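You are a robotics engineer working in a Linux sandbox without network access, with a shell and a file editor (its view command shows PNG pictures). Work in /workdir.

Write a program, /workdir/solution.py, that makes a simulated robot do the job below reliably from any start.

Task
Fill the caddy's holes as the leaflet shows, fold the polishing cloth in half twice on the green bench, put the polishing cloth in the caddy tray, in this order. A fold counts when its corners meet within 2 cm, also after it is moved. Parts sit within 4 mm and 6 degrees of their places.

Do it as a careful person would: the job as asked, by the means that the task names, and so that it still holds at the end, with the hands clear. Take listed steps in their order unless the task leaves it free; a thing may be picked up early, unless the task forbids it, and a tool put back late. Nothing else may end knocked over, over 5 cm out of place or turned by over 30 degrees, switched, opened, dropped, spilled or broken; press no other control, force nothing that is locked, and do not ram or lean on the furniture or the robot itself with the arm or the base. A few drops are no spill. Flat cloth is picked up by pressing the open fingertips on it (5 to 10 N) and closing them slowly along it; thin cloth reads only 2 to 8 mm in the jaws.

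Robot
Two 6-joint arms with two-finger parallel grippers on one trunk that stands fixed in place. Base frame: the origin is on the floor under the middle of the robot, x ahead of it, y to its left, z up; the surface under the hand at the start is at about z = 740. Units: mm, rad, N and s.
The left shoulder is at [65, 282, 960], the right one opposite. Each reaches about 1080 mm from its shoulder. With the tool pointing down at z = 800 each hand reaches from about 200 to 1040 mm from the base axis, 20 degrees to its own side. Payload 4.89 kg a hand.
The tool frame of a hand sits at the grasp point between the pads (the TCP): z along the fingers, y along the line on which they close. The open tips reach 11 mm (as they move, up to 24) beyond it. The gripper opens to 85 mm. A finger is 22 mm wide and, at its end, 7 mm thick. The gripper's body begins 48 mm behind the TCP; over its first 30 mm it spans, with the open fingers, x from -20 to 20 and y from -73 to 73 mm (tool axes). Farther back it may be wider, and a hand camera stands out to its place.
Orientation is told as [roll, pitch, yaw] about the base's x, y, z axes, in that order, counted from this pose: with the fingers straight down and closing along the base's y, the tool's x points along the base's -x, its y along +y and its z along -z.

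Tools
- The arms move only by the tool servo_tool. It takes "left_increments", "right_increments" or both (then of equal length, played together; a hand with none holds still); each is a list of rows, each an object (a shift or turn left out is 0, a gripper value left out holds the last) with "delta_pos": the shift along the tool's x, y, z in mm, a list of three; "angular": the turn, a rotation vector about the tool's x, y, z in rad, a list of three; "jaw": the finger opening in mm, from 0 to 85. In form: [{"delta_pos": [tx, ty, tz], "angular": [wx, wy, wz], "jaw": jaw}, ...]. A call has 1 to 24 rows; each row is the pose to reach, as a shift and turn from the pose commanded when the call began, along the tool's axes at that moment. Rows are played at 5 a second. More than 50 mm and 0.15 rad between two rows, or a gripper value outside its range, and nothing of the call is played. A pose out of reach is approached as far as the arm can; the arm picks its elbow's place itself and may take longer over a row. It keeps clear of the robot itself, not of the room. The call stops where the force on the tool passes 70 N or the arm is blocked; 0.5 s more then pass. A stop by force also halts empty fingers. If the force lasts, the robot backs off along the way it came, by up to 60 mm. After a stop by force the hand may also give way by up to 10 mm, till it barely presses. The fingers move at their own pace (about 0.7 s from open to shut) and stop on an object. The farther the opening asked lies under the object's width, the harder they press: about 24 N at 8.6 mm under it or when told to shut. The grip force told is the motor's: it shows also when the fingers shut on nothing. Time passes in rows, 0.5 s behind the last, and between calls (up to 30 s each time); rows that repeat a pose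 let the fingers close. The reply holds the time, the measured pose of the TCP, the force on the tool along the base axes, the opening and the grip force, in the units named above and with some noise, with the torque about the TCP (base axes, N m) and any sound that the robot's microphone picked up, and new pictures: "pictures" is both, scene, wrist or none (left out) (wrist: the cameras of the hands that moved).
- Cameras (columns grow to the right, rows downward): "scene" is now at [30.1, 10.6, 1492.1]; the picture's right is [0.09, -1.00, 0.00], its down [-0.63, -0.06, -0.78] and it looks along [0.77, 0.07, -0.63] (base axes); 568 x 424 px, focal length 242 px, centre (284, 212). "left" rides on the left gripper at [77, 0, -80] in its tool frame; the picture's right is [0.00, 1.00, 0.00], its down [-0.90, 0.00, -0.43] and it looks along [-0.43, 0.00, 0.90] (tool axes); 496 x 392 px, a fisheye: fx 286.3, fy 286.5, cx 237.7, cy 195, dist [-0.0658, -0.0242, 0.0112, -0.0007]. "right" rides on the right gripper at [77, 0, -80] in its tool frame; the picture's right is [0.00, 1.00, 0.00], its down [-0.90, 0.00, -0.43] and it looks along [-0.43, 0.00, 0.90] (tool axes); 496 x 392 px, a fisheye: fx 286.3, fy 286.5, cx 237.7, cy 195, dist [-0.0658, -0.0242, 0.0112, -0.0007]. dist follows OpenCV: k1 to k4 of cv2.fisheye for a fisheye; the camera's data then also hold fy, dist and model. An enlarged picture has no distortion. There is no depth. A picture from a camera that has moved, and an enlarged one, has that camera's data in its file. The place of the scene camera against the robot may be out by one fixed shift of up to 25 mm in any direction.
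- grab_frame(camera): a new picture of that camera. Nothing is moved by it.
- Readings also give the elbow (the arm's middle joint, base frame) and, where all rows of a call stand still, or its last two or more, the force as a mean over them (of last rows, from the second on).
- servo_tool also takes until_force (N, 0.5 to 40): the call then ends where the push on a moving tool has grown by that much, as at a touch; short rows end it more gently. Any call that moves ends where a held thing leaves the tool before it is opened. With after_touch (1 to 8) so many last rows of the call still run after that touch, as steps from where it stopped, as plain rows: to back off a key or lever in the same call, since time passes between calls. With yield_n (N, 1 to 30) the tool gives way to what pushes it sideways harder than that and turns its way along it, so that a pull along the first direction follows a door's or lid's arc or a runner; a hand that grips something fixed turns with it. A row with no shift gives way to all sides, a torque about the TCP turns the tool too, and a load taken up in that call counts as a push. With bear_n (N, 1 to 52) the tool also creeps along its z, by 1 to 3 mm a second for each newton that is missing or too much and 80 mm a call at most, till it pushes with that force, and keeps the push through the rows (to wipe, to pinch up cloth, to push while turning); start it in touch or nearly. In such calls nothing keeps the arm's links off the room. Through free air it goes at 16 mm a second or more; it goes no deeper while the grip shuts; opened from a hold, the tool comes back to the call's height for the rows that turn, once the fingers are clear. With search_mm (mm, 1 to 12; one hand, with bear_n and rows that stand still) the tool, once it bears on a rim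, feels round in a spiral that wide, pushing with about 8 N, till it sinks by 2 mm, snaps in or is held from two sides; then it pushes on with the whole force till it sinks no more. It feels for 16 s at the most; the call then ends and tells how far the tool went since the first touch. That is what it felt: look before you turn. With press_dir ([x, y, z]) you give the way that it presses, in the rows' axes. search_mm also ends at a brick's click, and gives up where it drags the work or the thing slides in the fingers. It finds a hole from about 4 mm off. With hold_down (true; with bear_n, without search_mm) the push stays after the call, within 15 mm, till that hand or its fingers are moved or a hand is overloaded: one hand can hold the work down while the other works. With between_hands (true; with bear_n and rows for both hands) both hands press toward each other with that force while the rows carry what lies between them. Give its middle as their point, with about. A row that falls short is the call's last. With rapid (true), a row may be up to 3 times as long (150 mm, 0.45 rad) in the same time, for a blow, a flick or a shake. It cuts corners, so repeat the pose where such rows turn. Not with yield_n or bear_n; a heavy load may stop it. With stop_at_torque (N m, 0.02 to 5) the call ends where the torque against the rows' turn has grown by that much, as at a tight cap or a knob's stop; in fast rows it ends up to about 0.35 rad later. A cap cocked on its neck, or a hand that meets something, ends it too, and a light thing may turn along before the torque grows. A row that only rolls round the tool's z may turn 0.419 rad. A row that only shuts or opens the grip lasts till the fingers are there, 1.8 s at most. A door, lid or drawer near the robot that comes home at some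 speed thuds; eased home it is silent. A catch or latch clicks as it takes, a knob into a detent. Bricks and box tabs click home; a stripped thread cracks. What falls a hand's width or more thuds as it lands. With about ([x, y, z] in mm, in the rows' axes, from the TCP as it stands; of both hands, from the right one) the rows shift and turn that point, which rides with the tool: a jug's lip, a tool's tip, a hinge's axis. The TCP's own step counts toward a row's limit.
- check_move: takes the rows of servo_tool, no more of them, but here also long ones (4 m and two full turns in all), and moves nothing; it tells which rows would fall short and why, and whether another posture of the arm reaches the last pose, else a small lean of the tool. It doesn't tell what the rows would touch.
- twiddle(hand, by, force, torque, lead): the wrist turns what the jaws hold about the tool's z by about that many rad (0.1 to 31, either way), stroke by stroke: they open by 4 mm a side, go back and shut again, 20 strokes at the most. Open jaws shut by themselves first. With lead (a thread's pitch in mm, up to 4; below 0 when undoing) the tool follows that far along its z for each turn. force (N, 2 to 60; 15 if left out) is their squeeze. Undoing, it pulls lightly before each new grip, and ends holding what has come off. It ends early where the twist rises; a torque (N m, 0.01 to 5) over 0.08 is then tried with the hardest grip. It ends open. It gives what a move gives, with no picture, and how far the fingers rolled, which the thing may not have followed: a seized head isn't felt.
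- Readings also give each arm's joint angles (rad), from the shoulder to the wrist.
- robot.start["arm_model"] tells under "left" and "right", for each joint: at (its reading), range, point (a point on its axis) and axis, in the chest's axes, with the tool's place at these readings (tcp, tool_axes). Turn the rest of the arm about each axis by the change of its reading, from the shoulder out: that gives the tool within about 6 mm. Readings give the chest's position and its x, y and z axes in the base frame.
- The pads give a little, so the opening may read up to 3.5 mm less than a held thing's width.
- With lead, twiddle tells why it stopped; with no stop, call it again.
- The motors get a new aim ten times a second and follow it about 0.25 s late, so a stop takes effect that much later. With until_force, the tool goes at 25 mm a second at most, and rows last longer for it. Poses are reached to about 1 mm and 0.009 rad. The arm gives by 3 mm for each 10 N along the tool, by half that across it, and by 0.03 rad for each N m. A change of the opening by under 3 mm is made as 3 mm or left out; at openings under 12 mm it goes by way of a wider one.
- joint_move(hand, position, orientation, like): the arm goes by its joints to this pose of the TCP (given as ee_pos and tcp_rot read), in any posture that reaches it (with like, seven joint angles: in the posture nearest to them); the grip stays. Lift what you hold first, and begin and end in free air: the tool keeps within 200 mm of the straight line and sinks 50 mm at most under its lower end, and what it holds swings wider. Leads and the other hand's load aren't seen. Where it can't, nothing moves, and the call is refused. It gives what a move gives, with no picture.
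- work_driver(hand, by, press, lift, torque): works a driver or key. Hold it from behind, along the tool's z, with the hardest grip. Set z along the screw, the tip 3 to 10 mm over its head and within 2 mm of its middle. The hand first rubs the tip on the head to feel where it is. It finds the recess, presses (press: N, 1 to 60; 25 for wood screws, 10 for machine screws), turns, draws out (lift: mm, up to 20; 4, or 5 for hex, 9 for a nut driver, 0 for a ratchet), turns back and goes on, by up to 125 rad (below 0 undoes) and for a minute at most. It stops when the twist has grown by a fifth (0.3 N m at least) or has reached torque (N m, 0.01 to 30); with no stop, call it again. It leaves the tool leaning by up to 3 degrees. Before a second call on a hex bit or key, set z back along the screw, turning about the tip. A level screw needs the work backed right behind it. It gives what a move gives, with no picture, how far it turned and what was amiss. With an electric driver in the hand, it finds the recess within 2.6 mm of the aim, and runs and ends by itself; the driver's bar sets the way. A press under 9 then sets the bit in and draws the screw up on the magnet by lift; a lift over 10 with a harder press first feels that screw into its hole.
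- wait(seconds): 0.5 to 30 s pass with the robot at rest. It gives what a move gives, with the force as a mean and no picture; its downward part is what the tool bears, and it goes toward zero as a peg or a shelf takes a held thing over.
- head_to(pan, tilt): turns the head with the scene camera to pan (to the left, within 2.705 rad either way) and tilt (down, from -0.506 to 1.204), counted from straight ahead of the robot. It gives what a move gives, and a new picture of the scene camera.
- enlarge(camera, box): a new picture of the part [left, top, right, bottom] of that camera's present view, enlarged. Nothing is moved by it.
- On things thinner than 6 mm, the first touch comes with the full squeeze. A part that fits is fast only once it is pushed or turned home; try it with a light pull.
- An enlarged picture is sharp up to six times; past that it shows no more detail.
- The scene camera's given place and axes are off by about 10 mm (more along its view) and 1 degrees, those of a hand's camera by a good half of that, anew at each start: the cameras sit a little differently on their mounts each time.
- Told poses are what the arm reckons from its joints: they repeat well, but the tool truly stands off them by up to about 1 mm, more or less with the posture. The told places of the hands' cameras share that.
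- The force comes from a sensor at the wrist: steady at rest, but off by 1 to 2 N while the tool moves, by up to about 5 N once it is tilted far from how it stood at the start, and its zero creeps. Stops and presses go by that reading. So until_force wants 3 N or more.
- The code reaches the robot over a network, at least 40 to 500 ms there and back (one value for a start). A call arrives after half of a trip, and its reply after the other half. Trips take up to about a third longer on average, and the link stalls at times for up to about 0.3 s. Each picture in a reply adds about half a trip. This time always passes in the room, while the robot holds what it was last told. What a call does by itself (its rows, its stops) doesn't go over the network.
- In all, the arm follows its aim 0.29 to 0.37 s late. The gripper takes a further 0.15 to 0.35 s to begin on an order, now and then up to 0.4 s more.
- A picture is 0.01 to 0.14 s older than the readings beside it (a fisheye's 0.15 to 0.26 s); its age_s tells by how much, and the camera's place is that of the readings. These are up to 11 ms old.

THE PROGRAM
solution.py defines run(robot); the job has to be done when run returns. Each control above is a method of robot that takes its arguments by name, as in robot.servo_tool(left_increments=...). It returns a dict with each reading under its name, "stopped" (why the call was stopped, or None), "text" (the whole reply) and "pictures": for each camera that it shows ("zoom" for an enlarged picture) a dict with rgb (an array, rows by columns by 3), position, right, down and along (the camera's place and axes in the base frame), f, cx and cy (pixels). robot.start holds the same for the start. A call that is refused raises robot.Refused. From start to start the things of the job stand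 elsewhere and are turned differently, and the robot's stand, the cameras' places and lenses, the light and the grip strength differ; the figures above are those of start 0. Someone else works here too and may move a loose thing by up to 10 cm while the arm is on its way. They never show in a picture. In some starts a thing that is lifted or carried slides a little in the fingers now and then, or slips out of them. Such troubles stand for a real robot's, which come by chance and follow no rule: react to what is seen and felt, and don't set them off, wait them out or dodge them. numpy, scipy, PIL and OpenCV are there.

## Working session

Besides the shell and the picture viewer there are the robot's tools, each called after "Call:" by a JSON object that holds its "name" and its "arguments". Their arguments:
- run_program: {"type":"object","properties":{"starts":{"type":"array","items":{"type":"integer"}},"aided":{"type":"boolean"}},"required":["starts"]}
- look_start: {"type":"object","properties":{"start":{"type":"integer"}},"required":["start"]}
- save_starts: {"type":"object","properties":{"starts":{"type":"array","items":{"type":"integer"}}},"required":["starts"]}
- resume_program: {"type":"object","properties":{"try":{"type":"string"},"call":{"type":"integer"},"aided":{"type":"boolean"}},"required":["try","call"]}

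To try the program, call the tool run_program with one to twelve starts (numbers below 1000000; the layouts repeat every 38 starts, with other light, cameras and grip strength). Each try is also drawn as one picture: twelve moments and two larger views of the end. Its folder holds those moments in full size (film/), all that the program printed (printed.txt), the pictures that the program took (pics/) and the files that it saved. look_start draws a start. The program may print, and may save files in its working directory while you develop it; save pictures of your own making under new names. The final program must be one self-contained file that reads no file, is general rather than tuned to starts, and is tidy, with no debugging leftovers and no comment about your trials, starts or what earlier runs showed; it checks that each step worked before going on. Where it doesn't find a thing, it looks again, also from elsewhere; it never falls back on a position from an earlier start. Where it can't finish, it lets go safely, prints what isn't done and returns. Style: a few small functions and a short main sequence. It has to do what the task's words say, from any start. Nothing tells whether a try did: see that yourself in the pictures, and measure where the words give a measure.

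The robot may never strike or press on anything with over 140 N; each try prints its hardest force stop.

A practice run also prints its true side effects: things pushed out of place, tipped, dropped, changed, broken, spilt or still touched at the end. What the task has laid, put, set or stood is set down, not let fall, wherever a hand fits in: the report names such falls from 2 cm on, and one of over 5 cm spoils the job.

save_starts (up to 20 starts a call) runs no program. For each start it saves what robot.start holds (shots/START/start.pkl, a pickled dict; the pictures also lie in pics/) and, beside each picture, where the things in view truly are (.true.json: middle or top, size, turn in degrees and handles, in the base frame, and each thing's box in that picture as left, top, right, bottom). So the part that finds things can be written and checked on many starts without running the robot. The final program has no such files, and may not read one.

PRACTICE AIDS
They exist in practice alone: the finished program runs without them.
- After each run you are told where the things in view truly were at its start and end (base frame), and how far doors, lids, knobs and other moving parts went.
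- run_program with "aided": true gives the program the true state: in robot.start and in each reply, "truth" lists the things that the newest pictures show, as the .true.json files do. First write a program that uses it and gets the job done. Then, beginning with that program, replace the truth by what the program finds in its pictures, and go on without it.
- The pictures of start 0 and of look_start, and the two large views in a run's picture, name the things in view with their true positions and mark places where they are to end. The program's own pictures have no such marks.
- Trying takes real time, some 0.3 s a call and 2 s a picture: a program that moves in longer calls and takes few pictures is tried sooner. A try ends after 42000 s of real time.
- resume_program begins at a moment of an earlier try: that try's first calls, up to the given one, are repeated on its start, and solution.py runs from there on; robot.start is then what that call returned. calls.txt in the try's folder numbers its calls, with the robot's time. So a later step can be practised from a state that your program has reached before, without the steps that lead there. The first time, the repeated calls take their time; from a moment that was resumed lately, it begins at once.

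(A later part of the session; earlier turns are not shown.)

Call:
{"name": "run_program", "arguments": {"starts": [1,3,4,9,11,22,23,24,26,31], "aided": true}}

```text
start 1: the program ran to its end; ended at 712 s after 296 calls; force stops 0; side effects: none; picture: runs/079_start1/film.png
truly, at the start (base frame, mm): polishing caddy middle [732.0, -385.0, 754.0], turned -54.0 degrees; shellac bottle middle [827.0, -121.0, 798.0], turned 151.0 degrees; oil dropper middle [768.0, 4.0, 791.0], turned 133.0 degrees; beeswax jar middle [903.0, 161.0, 767.0], turned -93.0 degrees; cork block middle [791.0, 176.0, 762.0], turned 156.0 degrees; polishing cloth middle [660.0, 210.0, 758.0], its own corners [[662.0, 303.0, 741.0], [723.0, 209.0, 743.0], [606.0, 122.0, 741.0], [660.0, 145.0, 785.0]], 19% lying open; green bench top [878.0, -20.0, 740.0], turned -90.0 degrees; caddy tray top [700.0, -408.0, 746.0], turned -54.0 degrees
truly, at the end (base frame, mm): polishing caddy middle [732.0, -385.0, 754.0], turned -54.0 degrees; shellac bottle middle [774.0, -258.0, 804.0], turned 142.0 degrees; oil dropper middle [802.0, -298.0, 797.0], turned 79.0 degrees; beeswax jar middle [834.0, -342.0, 773.0], turned -133.0 degrees; cork block middle [869.0, -388.0, 768.0], turned 125.0 degrees; polishing cloth middle [826.0, 14.0, 757.0], its own corners [[787.0, 9.0, 744.0], [737.0, 10.0, 741.0], [805.0, -39.0, 741.0], [855.0, 24.0, 740.0]], 21% lying open; green bench top [878.0, -20.0, 740.0], turned -90.0 degrees; caddy tray top [700.0, -408.0, 746.0], turned -54.0 degrees
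real 1584

start 3: the program ran to its end; ended at 877 s after 374 calls; force stops 0; side effects: none; picture: runs/079_start3/film.png
truly, at the start (base frame, mm): polishing caddy middle [728.0, -328.0, 754.0], turned -149.0 degrees; shellac bottle middle [854.0, 124.0, 798.0], turned 82.0 degrees; oil dropper middle [798.0, -10.0, 791.0], turned -31.0 degrees; beeswax jar middle [727.0, -91.0, 767.0], turned 75.0 degrees; cork block middle [832.0, 266.0, 762.0], turned 55.0 degrees; polishing cloth middle [646.0, 165.0, 756.0], its own corners [[605.0, 254.0, 741.0], [695.0, 188.0, 741.0], [619.0, 59.0, 741.0], [621.0, 78.0, 747.0]], 20% lying open; green bench top [878.0, -20.0, 740.0], turned -90.0 degrees; caddy tray top [709.0, -294.0, 746.0], turned -149.0 degrees
truly, at the end (base frame, mm): polishing caddy middle [729.0, -328.0, 754.0], turned -150.0 degrees; shellac bottle middle [853.0, -382.0, 804.0], turned 38.0 degrees; oil dropper middle [811.0, -406.0, 797.0], turned -30.0 degrees; beeswax jar middle [763.0, -433.0, 773.0], turned 46.0 degrees; cork block middle [713.0, -463.0, 768.0], turned 31.0 degrees; polishing cloth middle [707.0, -335.0, 763.0], its own corners [[747.0, -326.0, 746.0], [745.0, -320.0, 747.0], [729.0, -199.0, 751.0], [738.0, -215.0, 747.0]], 30% lying open; green bench top [878.0, -20.0, 740.0], turned -90.0 degrees; caddy tray top [709.0, -294.0, 746.0], turned -150.0 degrees
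real 1873

start 4: the program ran to its end; ended at 1111 s after 462 calls; force stops 0; side effects: none; picture: runs/079_start4/film.png
truly, at the start (base frame, mm): polishing caddy middle [757.0, -415.0, 754.0], turned 34.0 degrees; shellac bottle middle [810.0, -44.0, 798.0], turned 24.0 degrees; oil dropper middle [928.0, -30.0, 791.0], turned 136.0 degrees; beeswax jar middle [866.0, 222.0, 767.0], turned -143.0 degrees; cork block middle [815.0, 43.0, 762.0], turned -20.0 degrees; polishing cloth middle [634.0, 184.0, 758.0], its own corners [[593.0, 288.0, 741.0], [673.0, 198.0, 740.0], [579.0, 105.0, 741.0], [643.0, 103.0, 771.0]], 19% lying open; green bench top [878.0, -20.0, 740.0], turned -90.0 degrees; caddy tray top [779.0, -448.0, 746.0], turned 34.0 degrees
truly, at the end (base frame, mm): polishing caddy middle [757.0, -415.0, 754.0], turned 34.0 degrees; shellac bottle middle [633.0, -369.0, 804.0], turned -2.0 degrees; oil dropper middle [672.0, -343.0, 797.0], turned 57.0 degrees; beeswax jar middle [717.0, -311.0, 773.0], turned 160.0 degrees; cork block middle [767.0, -279.0, 768.0], turned 34.0 degrees; polishing cloth middle [602.0, -28.0, 752.0], its own corners [[527.0, -119.0, 746.0], [510.0, -56.0, 683.0], [578.0, -64.0, 741.0], [737.0, -30.0, 750.0]], 36% lying open; green bench top [878.0, -20.0, 740.0], turned -90.0 degrees; caddy tray top [779.0, -448.0, 746.0], turned 34.0 degrees
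real 2340

start 9: the program ran to its end; ended at 730 s after 287 calls; force stops 0; side effects: none; picture: runs/079_start9/film.png
truly, at the start (base frame, mm): polishing caddy middle [835.0, -493.0, 754.0], turned 74.0 degrees; shellac bottle middle [897.0, -123.0, 798.0], turned -85.0 degrees; oil dropper middle [799.0, -267.0, 791.0], turned -96.0 degrees; beeswax jar middle [861.0, 126.0, 767.0], turned 18.0 degrees; cork block middle [970.0, -8.0, 762.0], turned 44.0 degrees; polishing cloth middle [662.0, 30.0, 757.0], its own corners [[623.0, 131.0, 741.0], [706.0, 81.0, 742.0], [625.0, -75.0, 741.0], [620.0, -77.0, 741.0]], 28% lying open; caddy tray top [872.0, -504.0, 746.0], turned 74.0 degrees
truly, at the end (base frame, mm): polishing caddy middle [834.0, -493.0, 754.0], turned 73.0 degrees; shellac bottle middle [708.0, -538.0, 804.0], turned -116.0 degrees; oil dropper middle [721.0, -491.0, 797.0], turned 171.0 degrees; beeswax jar middle [737.0, -438.0, 773.0], turned -73.0 degrees; cork block middle [754.0, -383.0, 768.0], turned 73.0 degrees; polishing cloth middle [875.0, -500.0, 751.0], its own corners [[950.0, -435.0, 747.0], [946.0, -441.0, 751.0], [945.0, -433.0, 751.0], [945.0, -435.0, 750.0]], 25% lying open; green bench top [928.0, -120.0, 740.0], turned -90.0 degrees; caddy tray top [871.0, -504.0, 746.0], turned 73.0 degrees
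real 1739

start 11: the program ran to its end; ended at 961 s after 370 calls; force stops 0; side effects: none; picture: runs/079_start11/film.png
truly, at the start (base frame, mm): polishing caddy middle [796.0, -263.0, 754.0], turned 82.0 degrees; shellac bottle middle [790.0, 194.0, 798.0], turned -120.0 degrees; oil dropper middle [685.0, -47.0, 791.0], turned -140.0 degrees; beeswax jar middle [877.0, -41.0, 767.0], turned -114.0 degrees; cork block middle [902.0, 344.0, 762.0], turned 93.0 degrees; polishing cloth middle [653.0, 227.0, 757.0], its own corners [[639.0, 335.0, 741.0], [710.0, 241.0, 743.0], [632.0, 116.0, 741.0], [662.0, 146.0, 762.0]], 20% lying open; green bench top [878.0, -20.0, 740.0], turned -90.0 degrees; caddy tray top [835.0, -268.0, 746.0], turned 82.0 degrees
truly, at the end (base frame, mm): polishing caddy middle [779.0, -269.0, 754.0], turned 84.0 degrees; shellac bottle middle [664.0, -337.0, 804.0], turned -155.0 degrees; oil dropper middle [669.0, -288.0, 797.0], turned -84.0 degrees; beeswax jar middle [673.0, -233.0, 773.0], turned -96.0 degrees; cork block middle [680.0, -176.0, 768.0], turned -97.0 degrees; polishing cloth middle [682.0, 97.0, 742.0], its own corners [[827.0, 173.0, 741.0], [532.0, 160.0, 741.0], [535.0, 166.0, 741.0], [825.0, 171.0, 752.0]], 51% lying open; green bench top [878.0, -20.0, 740.0], turned -90.0 degrees; caddy tray top [818.0, -273.0, 746.0], turned 84.0 degrees
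real 1833

start 22: the program ran to its end; ended at 808 s after 352 calls; force stops 0; side effects: none; picture: runs/079_start22/film.png
truly, at the start (base frame, mm): polishing caddy middle [786.0, -357.0, 754.0], turned -43.0 degrees; shellac bottle middle [729.0, -122.0, 798.0], turned -142.0 degrees; oil dropper middle [790.0, 190.0, 791.0], turned -135.0 degrees; beeswax jar middle [923.0, -101.0, 767.0], turned -3.0 degrees; cork block middle [732.0, 317.0, 762.0], turned -10.0 degrees; polishing cloth middle [617.0, 166.0, 757.0], its own corners [[575.0, 263.0, 741.0], [660.0, 207.0, 741.0], [585.0, 37.0, 741.0], [644.0, 93.0, 757.0]], 21% lying open; green bench top [878.0, -20.0, 740.0], turned -90.0 degrees; caddy tray top [759.0, -385.0, 746.0], turned -43.0 degrees
truly, at the end (base frame, mm): polishing caddy middle [787.0, -357.0, 754.0], turned -43.0 degrees; shellac bottle middle [804.0, -224.0, 804.0], turned -155.0 degrees; oil dropper middle [839.0, -256.0, 797.0], turned -89.0 degrees; beeswax jar middle [878.0, -295.0, 773.0], turned -31.0 degrees; cork block middle [922.0, -336.0, 768.0], turned -43.0 degrees; polishing cloth middle [657.0, 93.0, 743.0], its own corners [[766.0, -47.0, 742.0], [737.0, 222.0, 742.0], [518.0, 237.0, 753.0], [520.0, -53.0, 737.0]], 84% lying open; green bench top [878.0, -20.0, 740.0], turned -90.0 degrees; caddy tray top [760.0, -385.0, 746.0], turned -43.0 degrees
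real 1834

start 23: the program ran to its end; ended at 1121 s after 414 calls; force stops 0; side effects: none; picture: runs/079_start23/film.png
truly, at the start (base frame, mm): polishing caddy middle [785.0, -386.0, 754.0], turned -113.0 degrees; shellac bottle middle [858.0, 20.0, 798.0], turned 138.0 degrees; oil dropper middle [832.0, -102.0, 791.0], turned -19.0 degrees; beeswax jar middle [1032.0, 139.0, 767.0], turned 105.0 degrees; cork block middle [727.0, 320.0, 762.0], turned 137.0 degrees; polishing cloth middle [680.0, 138.0, 758.0], its own corners [[667.0, 246.0, 741.0], [732.0, 155.0, 741.0], [618.0, 39.0, 741.0], [677.0, 58.0, 768.0]], 21% lying open; green bench top [878.0, -120.0, 740.0], turned -90.0 degrees; caddy tray top [749.0, -371.0, 746.0], turned -113.0 degrees
truly, at the end (base frame, mm): polishing caddy middle [781.0, -392.0, 754.0], turned -112.0 degrees; shellac bottle middle [911.0, -359.0, 804.0], turned 116.0 degrees; oil dropper middle [893.0, -403.0, 797.0], turned 19.0 degrees; beeswax jar middle [873.0, -454.0, 773.0], turned 98.0 degrees; cork block middle [851.0, -509.0, 768.0], turned 68.0 degrees; polishing cloth middle [709.0, 95.0, 742.0], its own corners [[847.0, 175.0, 752.0], [849.0, 175.0, 741.0], [564.0, 162.0, 745.0], [561.0, 153.0, 746.0]], 50% lying open; green bench top [878.0, -120.0, 740.0], turned -90.0 degrees; caddy tray top [745.0, -378.0, 746.0], turned -112.0 degrees
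real 2301

start 24: the program ran to its end; ended at 448 s after 166 calls; force stops 0; side effects: pk cloth on the floor; picture: runs/079_start24/film.png
truly, at the start (base frame, mm): polishing caddy middle [776.0, -320.0, 754.0], turned 6.0 degrees; shellac bottle middle [719.0, 57.0, 798.0], turned -32.0 degrees; oil dropper middle [853.0, -58.0, 791.0], turned 131.0 degrees; beeswax jar middle [824.0, 192.0, 767.0], turned -131.0 degrees; cork block middle [892.0, 455.0, 762.0], turned 45.0 degrees; polishing cloth middle [679.0, 256.0, 760.0], its own corners [[693.0, 352.0, 741.0], [738.0, 277.0, 741.0], [598.0, 171.0, 742.0], [614.0, 180.0, 750.0]], 22% lying open; green bench top [878.0, -20.0, 740.0], turned -90.0 degrees; caddy tray top [780.0, -359.0, 746.0], turned 6.0 degrees
truly, at the end (base frame, mm): polishing caddy middle [775.0, -318.0, 754.0], turned 6.0 degrees; shellac bottle middle [686.0, -218.0, 804.0], turned -57.0 degrees; oil dropper middle [734.0, -214.0, 797.0], turned 121.0 degrees; beeswax jar middle [788.0, -209.0, 773.0], turned -157.0 degrees; cork block middle [846.0, -201.0, 768.0], turned 6.0 degrees; polishing cloth middle [456.0, -502.0, 11.0], its own corners [[611.0, -497.0, 4.0], [544.0, -462.0, 40.0], [295.0, -542.0, 2.0], [426.0, -557.0, 1.0]], 26% lying open; green bench top [878.0, -20.0, 740.0], turned -90.0 degrees; caddy tray top [779.0, -357.0, 746.0], turned 6.0 degrees
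real 837

start 26: the program ran to its end; ended at 775 s after 330 calls; force stops 0; side effects: none; picture: runs/079_start26/film.png
truly, at the start (base frame, mm): polishing caddy middle [811.0, -349.0, 754.0], turned 92.0 degrees; shellac bottle middle [758.0, -88.0, 798.0], turned 131.0 degrees; oil dropper middle [823.0, -9.0, 791.0], turned -168.0 degrees; beeswax jar middle [870.0, -120.0, 767.0], turned 129.0 degrees; cork block middle [891.0, 52.0, 762.0], turned -4.0 degrees; polishing cloth middle [654.0, 203.0, 759.0], its own corners [[609.0, 289.0, 741.0], [702.0, 227.0, 741.0], [632.0, 78.0, 741.0], [652.0, 110.0, 764.0]], 20% lying open; green bench top [878.0, -70.0, 740.0], turned -90.0 degrees; caddy tray top [850.0, -348.0, 746.0], turned 92.0 degrees
truly, at the end (base frame, mm): polishing caddy middle [810.0, -349.0, 754.0], turned 92.0 degrees; shellac bottle middle [706.0, -433.0, 804.0], turned 103.0 degrees; oil dropper middle [703.0, -384.0, 797.0], turned 104.0 degrees; beeswax jar middle [701.0, -329.0, 773.0], turned 71.0 degrees; cork block middle [699.0, -270.0, 768.0], turned -88.0 degrees; polishing cloth middle [701.0, 97.0, 742.0], its own corners [[549.0, 161.0, 742.0], [830.0, 164.0, 758.0], [840.0, 171.0, 747.0], [550.0, 161.0, 741.0]], 51% lying open; green bench top [878.0, -70.0, 740.0], turned -90.0 degrees; caddy tray top [849.0, -347.0, 746.0], turned 92.0 degrees
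real 1886

start 31: the program ran to its end; ended at 1632 s after 651 calls; force stops 0; side effects: none; picture: runs/079_start31/film.png
truly, at the start (base frame, mm): polishing caddy middle [864.0, -282.0, 754.0], turned -170.0 degrees; shellac bottle middle [765.0, 25.0, 798.0], turned -101.0 degrees; oil dropper middle [922.0, 148.0, 791.0], turned 137.0 degrees; beeswax jar middle [856.0, 296.0, 767.0], turned 123.0 degrees; cork block middle [960.0, -31.0, 762.0], turned 13.0 degrees; polishing cloth middle [731.0, 244.0, 757.0], its own corners [[710.0, 345.0, 741.0], [780.0, 268.0, 742.0], [702.0, 135.0, 741.0], [694.0, 159.0, 766.0]], 21% lying open; green bench top [978.0, -20.0, 740.0], turned -90.0 degrees; caddy tray top [857.0, -243.0, 746.0], turned -170.0 degrees
truly, at the end (base frame, mm): polishing caddy middle [865.0, -280.0, 754.0], turned -171.0 degrees; shellac bottle middle [961.0, -374.0, 804.0], turned -138.0 degrees; oil dropper middle [912.0, -383.0, 797.0], turned 101.0 degrees; beeswax jar middle [858.0, -392.0, 773.0], turned 73.0 degrees; cork block middle [800.0, -401.0, 768.0], turned 9.0 degrees; polishing cloth middle [808.0, 123.0, 742.0], its own corners [[662.0, 182.0, 744.0], [952.0, 200.0, 747.0], [948.0, 199.0, 744.0], [660.0, 179.0, 747.0]], 50% lying open; green bench top [978.0, -20.0, 740.0], turned -90.0 degrees; caddy tray top [858.0, -242.0, 746.0], turned -171.0 degrees
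real 4114
```

```bash
cd /workdir && python3 dev/story.py 079 | cut -c1-900; grep FOLDED runs/079_start*/log.txt | sed 's/runs.079_start//; s/.log.txt:FOLDED//'
```

```text
1: (thud#72) [#72 stopped in row 8 (right hand): the held th] [#104 the cork block is not in the jaws] 
   SITE#132(528,-90) s.18 l0 one s.51 r? s.48 r1 sp255 s.52 l? s.49 r0 s.36 l1 sp253 s.77 n(291,8,34) F#219 n(291,0,18) n(271,35,0) [#242 the cloth's edge does not lie flat] 
   SITE#251(528,-90) s.98 n(289,25,13) F#253 n(289,21,0) n(291,7,12) n(290,0,12) fold<171 60> s.23 s.44 s.62 ob(1.82,.46,.74) [#288 the cloth does not lie neatly folded] one [#295 Not done: the cloth does not lie folded in]
3: [#55 the beeswax jar is not in the jaws] 
   SITE#115(526,-90) s.19 l0 one s.29 r2 s.41 l1x l1 s.81 n(292,39,29) F#165 n(292,18,17) n(287,0,0) n(287,0,0) fold<2 4> s.5 s.5 slide<2 4> F#203 n(140,0,4) (reach#209) [#220 the fingers have missed the cloth] 
   SITE#225(526,-90) s.5 l0 one s.38 r2 s.45 l1 s.86 n(294,4,29) F#272 n(296,0,14) n(287,0,3) n(287,0,2) fold<6 3> s.5 s.5 slide<6 4> F#310 n(139,0,0) n(146,12,20) n(145,0,6) fold<27> s.27 s.27 slide<29> stow<19 6> s.38 ob(.52,.99,.72) [#371 the cloth does not lie neatly folded] [#373 Not done: the cloth does not lie folded in]
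4: [#21 stopped in row 4 (right hand): the held th] (thud#55) [#55 stopped in row 6 (right hand): the held th] (reach#71) (reach#72) (reach#73) (reach#74) (reach#75) (thud#104) [#104 stopped in row 6 (right hand): the held th] 
   SITE#198(528,-90) s.18 l0 one s.41 r2 s.31 l3 sp254 s.89 n(290,18,30) F#248 n(289,6,19) n(281,0,0) n(277,0,14) fold<2 4> s.51 s.51 slide<1 5> F#286 n(147,4,3) (reach#292) [#294 a corner of the cloth is not where it shou] one 
   SITE#304(528,-90) s.51 l? one s.35 r3 s.61 l0 sp254 s.66 r? s.58 l3 s.52 r0w30 r0 sp254 s.77 n(232,34,19) L2x L2 R1x R1 s.71 L3x L3 R0 s.67 l1 one [#459 stopped in row 16 (left hand): the held th] [#461 Not done: the cloth does not lie folded in]
9: 
   SITE#105(578,-90) s.27 l0 one s.48 r? s.48 r1x r1w2 sp254 s.64 L3 R2 s.86 n(284,7,0) F#186 n(282,0,17) n(287,8,7) n(287,9,0) fold<6 3> s.5 s.5 slide<6 4> F#225 n(143,25,0) n(146,1,7) n(146,0,4) fold<6> s.26 s.25 slide<8> stow<8> s.25 STOWED#286:92.
11: [#38 stopped in row 8 (right hand): the held th] [#138 stopped in row 6 (right hand): the held th] 
   SITE#185(526,-90) s.19 l0w36 l0 one s.35 r2 s.38 l1 s.38 r2 sp254 s.45 l? s.35 l3 sp254 s.8 n(290,26,0) F#277 n(288,18,0) n(270,0,10) [#300 the cloth's edge does not lie flat] 
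   SITE#309(526,-90) s.99 n(288,32,0) F#316 n(287,29,15) n(290,19,4) n(292,7,0) fold<10 6> s.51 s.51 slide<10 7> F#354 n(148,24,3) (reach#360) [#362 a corner of the cloth is not where it shou] one [#369 Not done: the cloth does not lie folded in]
22: 
   SITE#103(529,-90) s.19 l2 one s.37 r0 s.31 l3 sp255 s.84 n(262,28,24) L2w5 R1 s.78 n(261,23,14) L3 R0 s.89 n(291,0,19) F#197 n(288,22,0) n(286,18,0) n(288,2,0) fold<10 9> s.51 s.51 slide<9 8> F#235 n(147,7,3) (reach#241) [#252 the fingers have missed the cloth] 
   SITE#257(529,-90) s.5 l3 one s.51 r0 s.53 r3x r3 sp254 s.71 L1 R0 s.83 n(292,0,4) F#332 n(290,0,0) [#349 the fingers have missed the cloth] [#351 Not done: the cloth does not lie folded in]
23: 
   SITE#150(528,-90) s.2 l2w40 l2 one s.38 r0 s.41 r3 sp254 s.61 l?w3 s.42 r2w31 r2 sp255 s.35 l3 s.84 n(289,9,25) F#239 n(289,0,15) n(282,6,6) n(281,0,0) fold<1 10> s.5 s.5 slide<1 11> F#277 n(143,0,2) (reach#283) [#285 a corner of the cloth is not where it shou] one 
   SITE#295(527,-90) s.5 l0 one s.41 r1 s.49 r2w42 r2 s.39 l1 sp254 s.78 n(287,0,4) F#359 n(288,0,0) n(278,6,3) n(280,0,5) fold<12 10> s.49 s.49 slide<11 10> F#398 n(146,0,0) (reach#402) (reach#403) (reach#404) [#406 a corner of the cloth is not where it shou] one [#413 Not done: the cloth does not lie folded in]
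24: 
   SITE#110(527,-86) s.2 l2 one s.4 r? s.43 r3 sp254 s.04 s.07 s.78 [#156 the cloth is out of reach] 
   SITE#161(527,-86) s.04 [#163 the cloth is out of reach] [#165 Not done: the cloth does not lie folded in]
26: [#70 the cork block is not where it was] 
   SITE#98(527,-90) s.19 l0w28 l0 one s.51 r? s.51 r1 sp254 s.62 l? s.47 r0 s.35 l1w9 sp253 s.67 L2w8 R3 s.74 L1w5 R0 s.82 n(288,17,14) F#231 n(287,11,0) n(275,0,1) [#255 a corner of the cloth is not where it shou] 
   SITE#264(527,-90) s.98 n(286,0,14) F#276 n(285,0,0) n(284,30,0) n(285,39,0) fold<16 2> s.51 s.51 slide<16 1> F#314 n(145,0,2) (reach#320) [#322 a corner of the cloth is not where it shou] one [#329 Not done: the cloth does not lie folded in]
31: [#86 the beeswax jar is not in the jaws] 
   SITE#137(627,-64) s.2 l0 one s.32 r2 s.32 r1 sp255 s.56 l2 sp254 s.62 L3 R0w8 s.67 L2 R1w3 s.74 l3x l3 one s.45 r1 s.45 l0 s.81 n(245,0,22) L3 R0 s.72 L2 R1 s.65 l3x l3 one s.38 r1 s.49 r2 sp254 s.69 l? s.54 r3 sp255 s.49 l2 sp255 s.55 r? [#424 the cloth does not come to lie flat] 
   SITE#429(627,-63) s.38 l3 one s.43 r1 s.47 l0 sp255 s.49 s.5 l? one s.37 r1 s.55 l0x l0 sp254 s.55 r? s.42 l1 sp255 s.4 r0w8 sp254 s.7 L2x L2 R3 s.81 n(289,20,0) F#597 n(291,5,18) n(281,0,8) n(279,8,31) fold<5 4> s.5 s.5 slide<5 5> F#635 n(145,0,10) (reach#639) (reach#640) (reach#641) [#643 a corner of the cloth is not where it shou] one [#650 Not done: the cloth does not lie folded in]
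1 297.0 [[-57, -82, 1], [-30, 141, 160], [-89, 166, 1], [-7, -114, 1]]
11 297.0 [[-2, 146, 1], [0, -147, 1], [-5, -144, 1], [0, 145, 11]]
22 297.0 [[5, -143, 8], [-2, -143, 13], [8, 147, 1], [-1, 144, 1]]
23 297.0 [[-1, 143, 4], [1, -146, 14], [-1, -149, 5], [0, 143, 3]]
23 297.0 [[-1, 140, 13], [0, 142, 1], [-3, -141, 6], [6, -146, 6]]
26 297.0 [[-1, -145, 2], [6, 134, 18], [-2, 144, 7], [-2, -143, 1]]
3 297.0 [[0, 145, 3], [-1, 146, 1], [-5, -147, 6], [-2, -145, 7]]
3 297.0 [[-1, 148, 6], [-1, 146, 1], [-5, -147, 5], [-2, -146, 6]]
3 148.5 [[0, 74, 1], [-2, 70, 1], [-27, 71, 3], [-19, 70, 3]]
31 297.0 [[-6, -144, 6], [-1, 146, 7], [0, 142, 4], [-3, -146, 8]]
4 297.0 [[-3, 142, 1], [-5, -144, 12], [-4, -148, 12], [-2, 140, 1]]
9 297.0 [[-6, 144, 6], [-7, -141, 1], [-4, -143, 1], [-2, 145, 1]]
9 148.5 [[-3, 74, 1], [2, 74, 3], [-4, 72, 3], [-2, 70, 2]]
```

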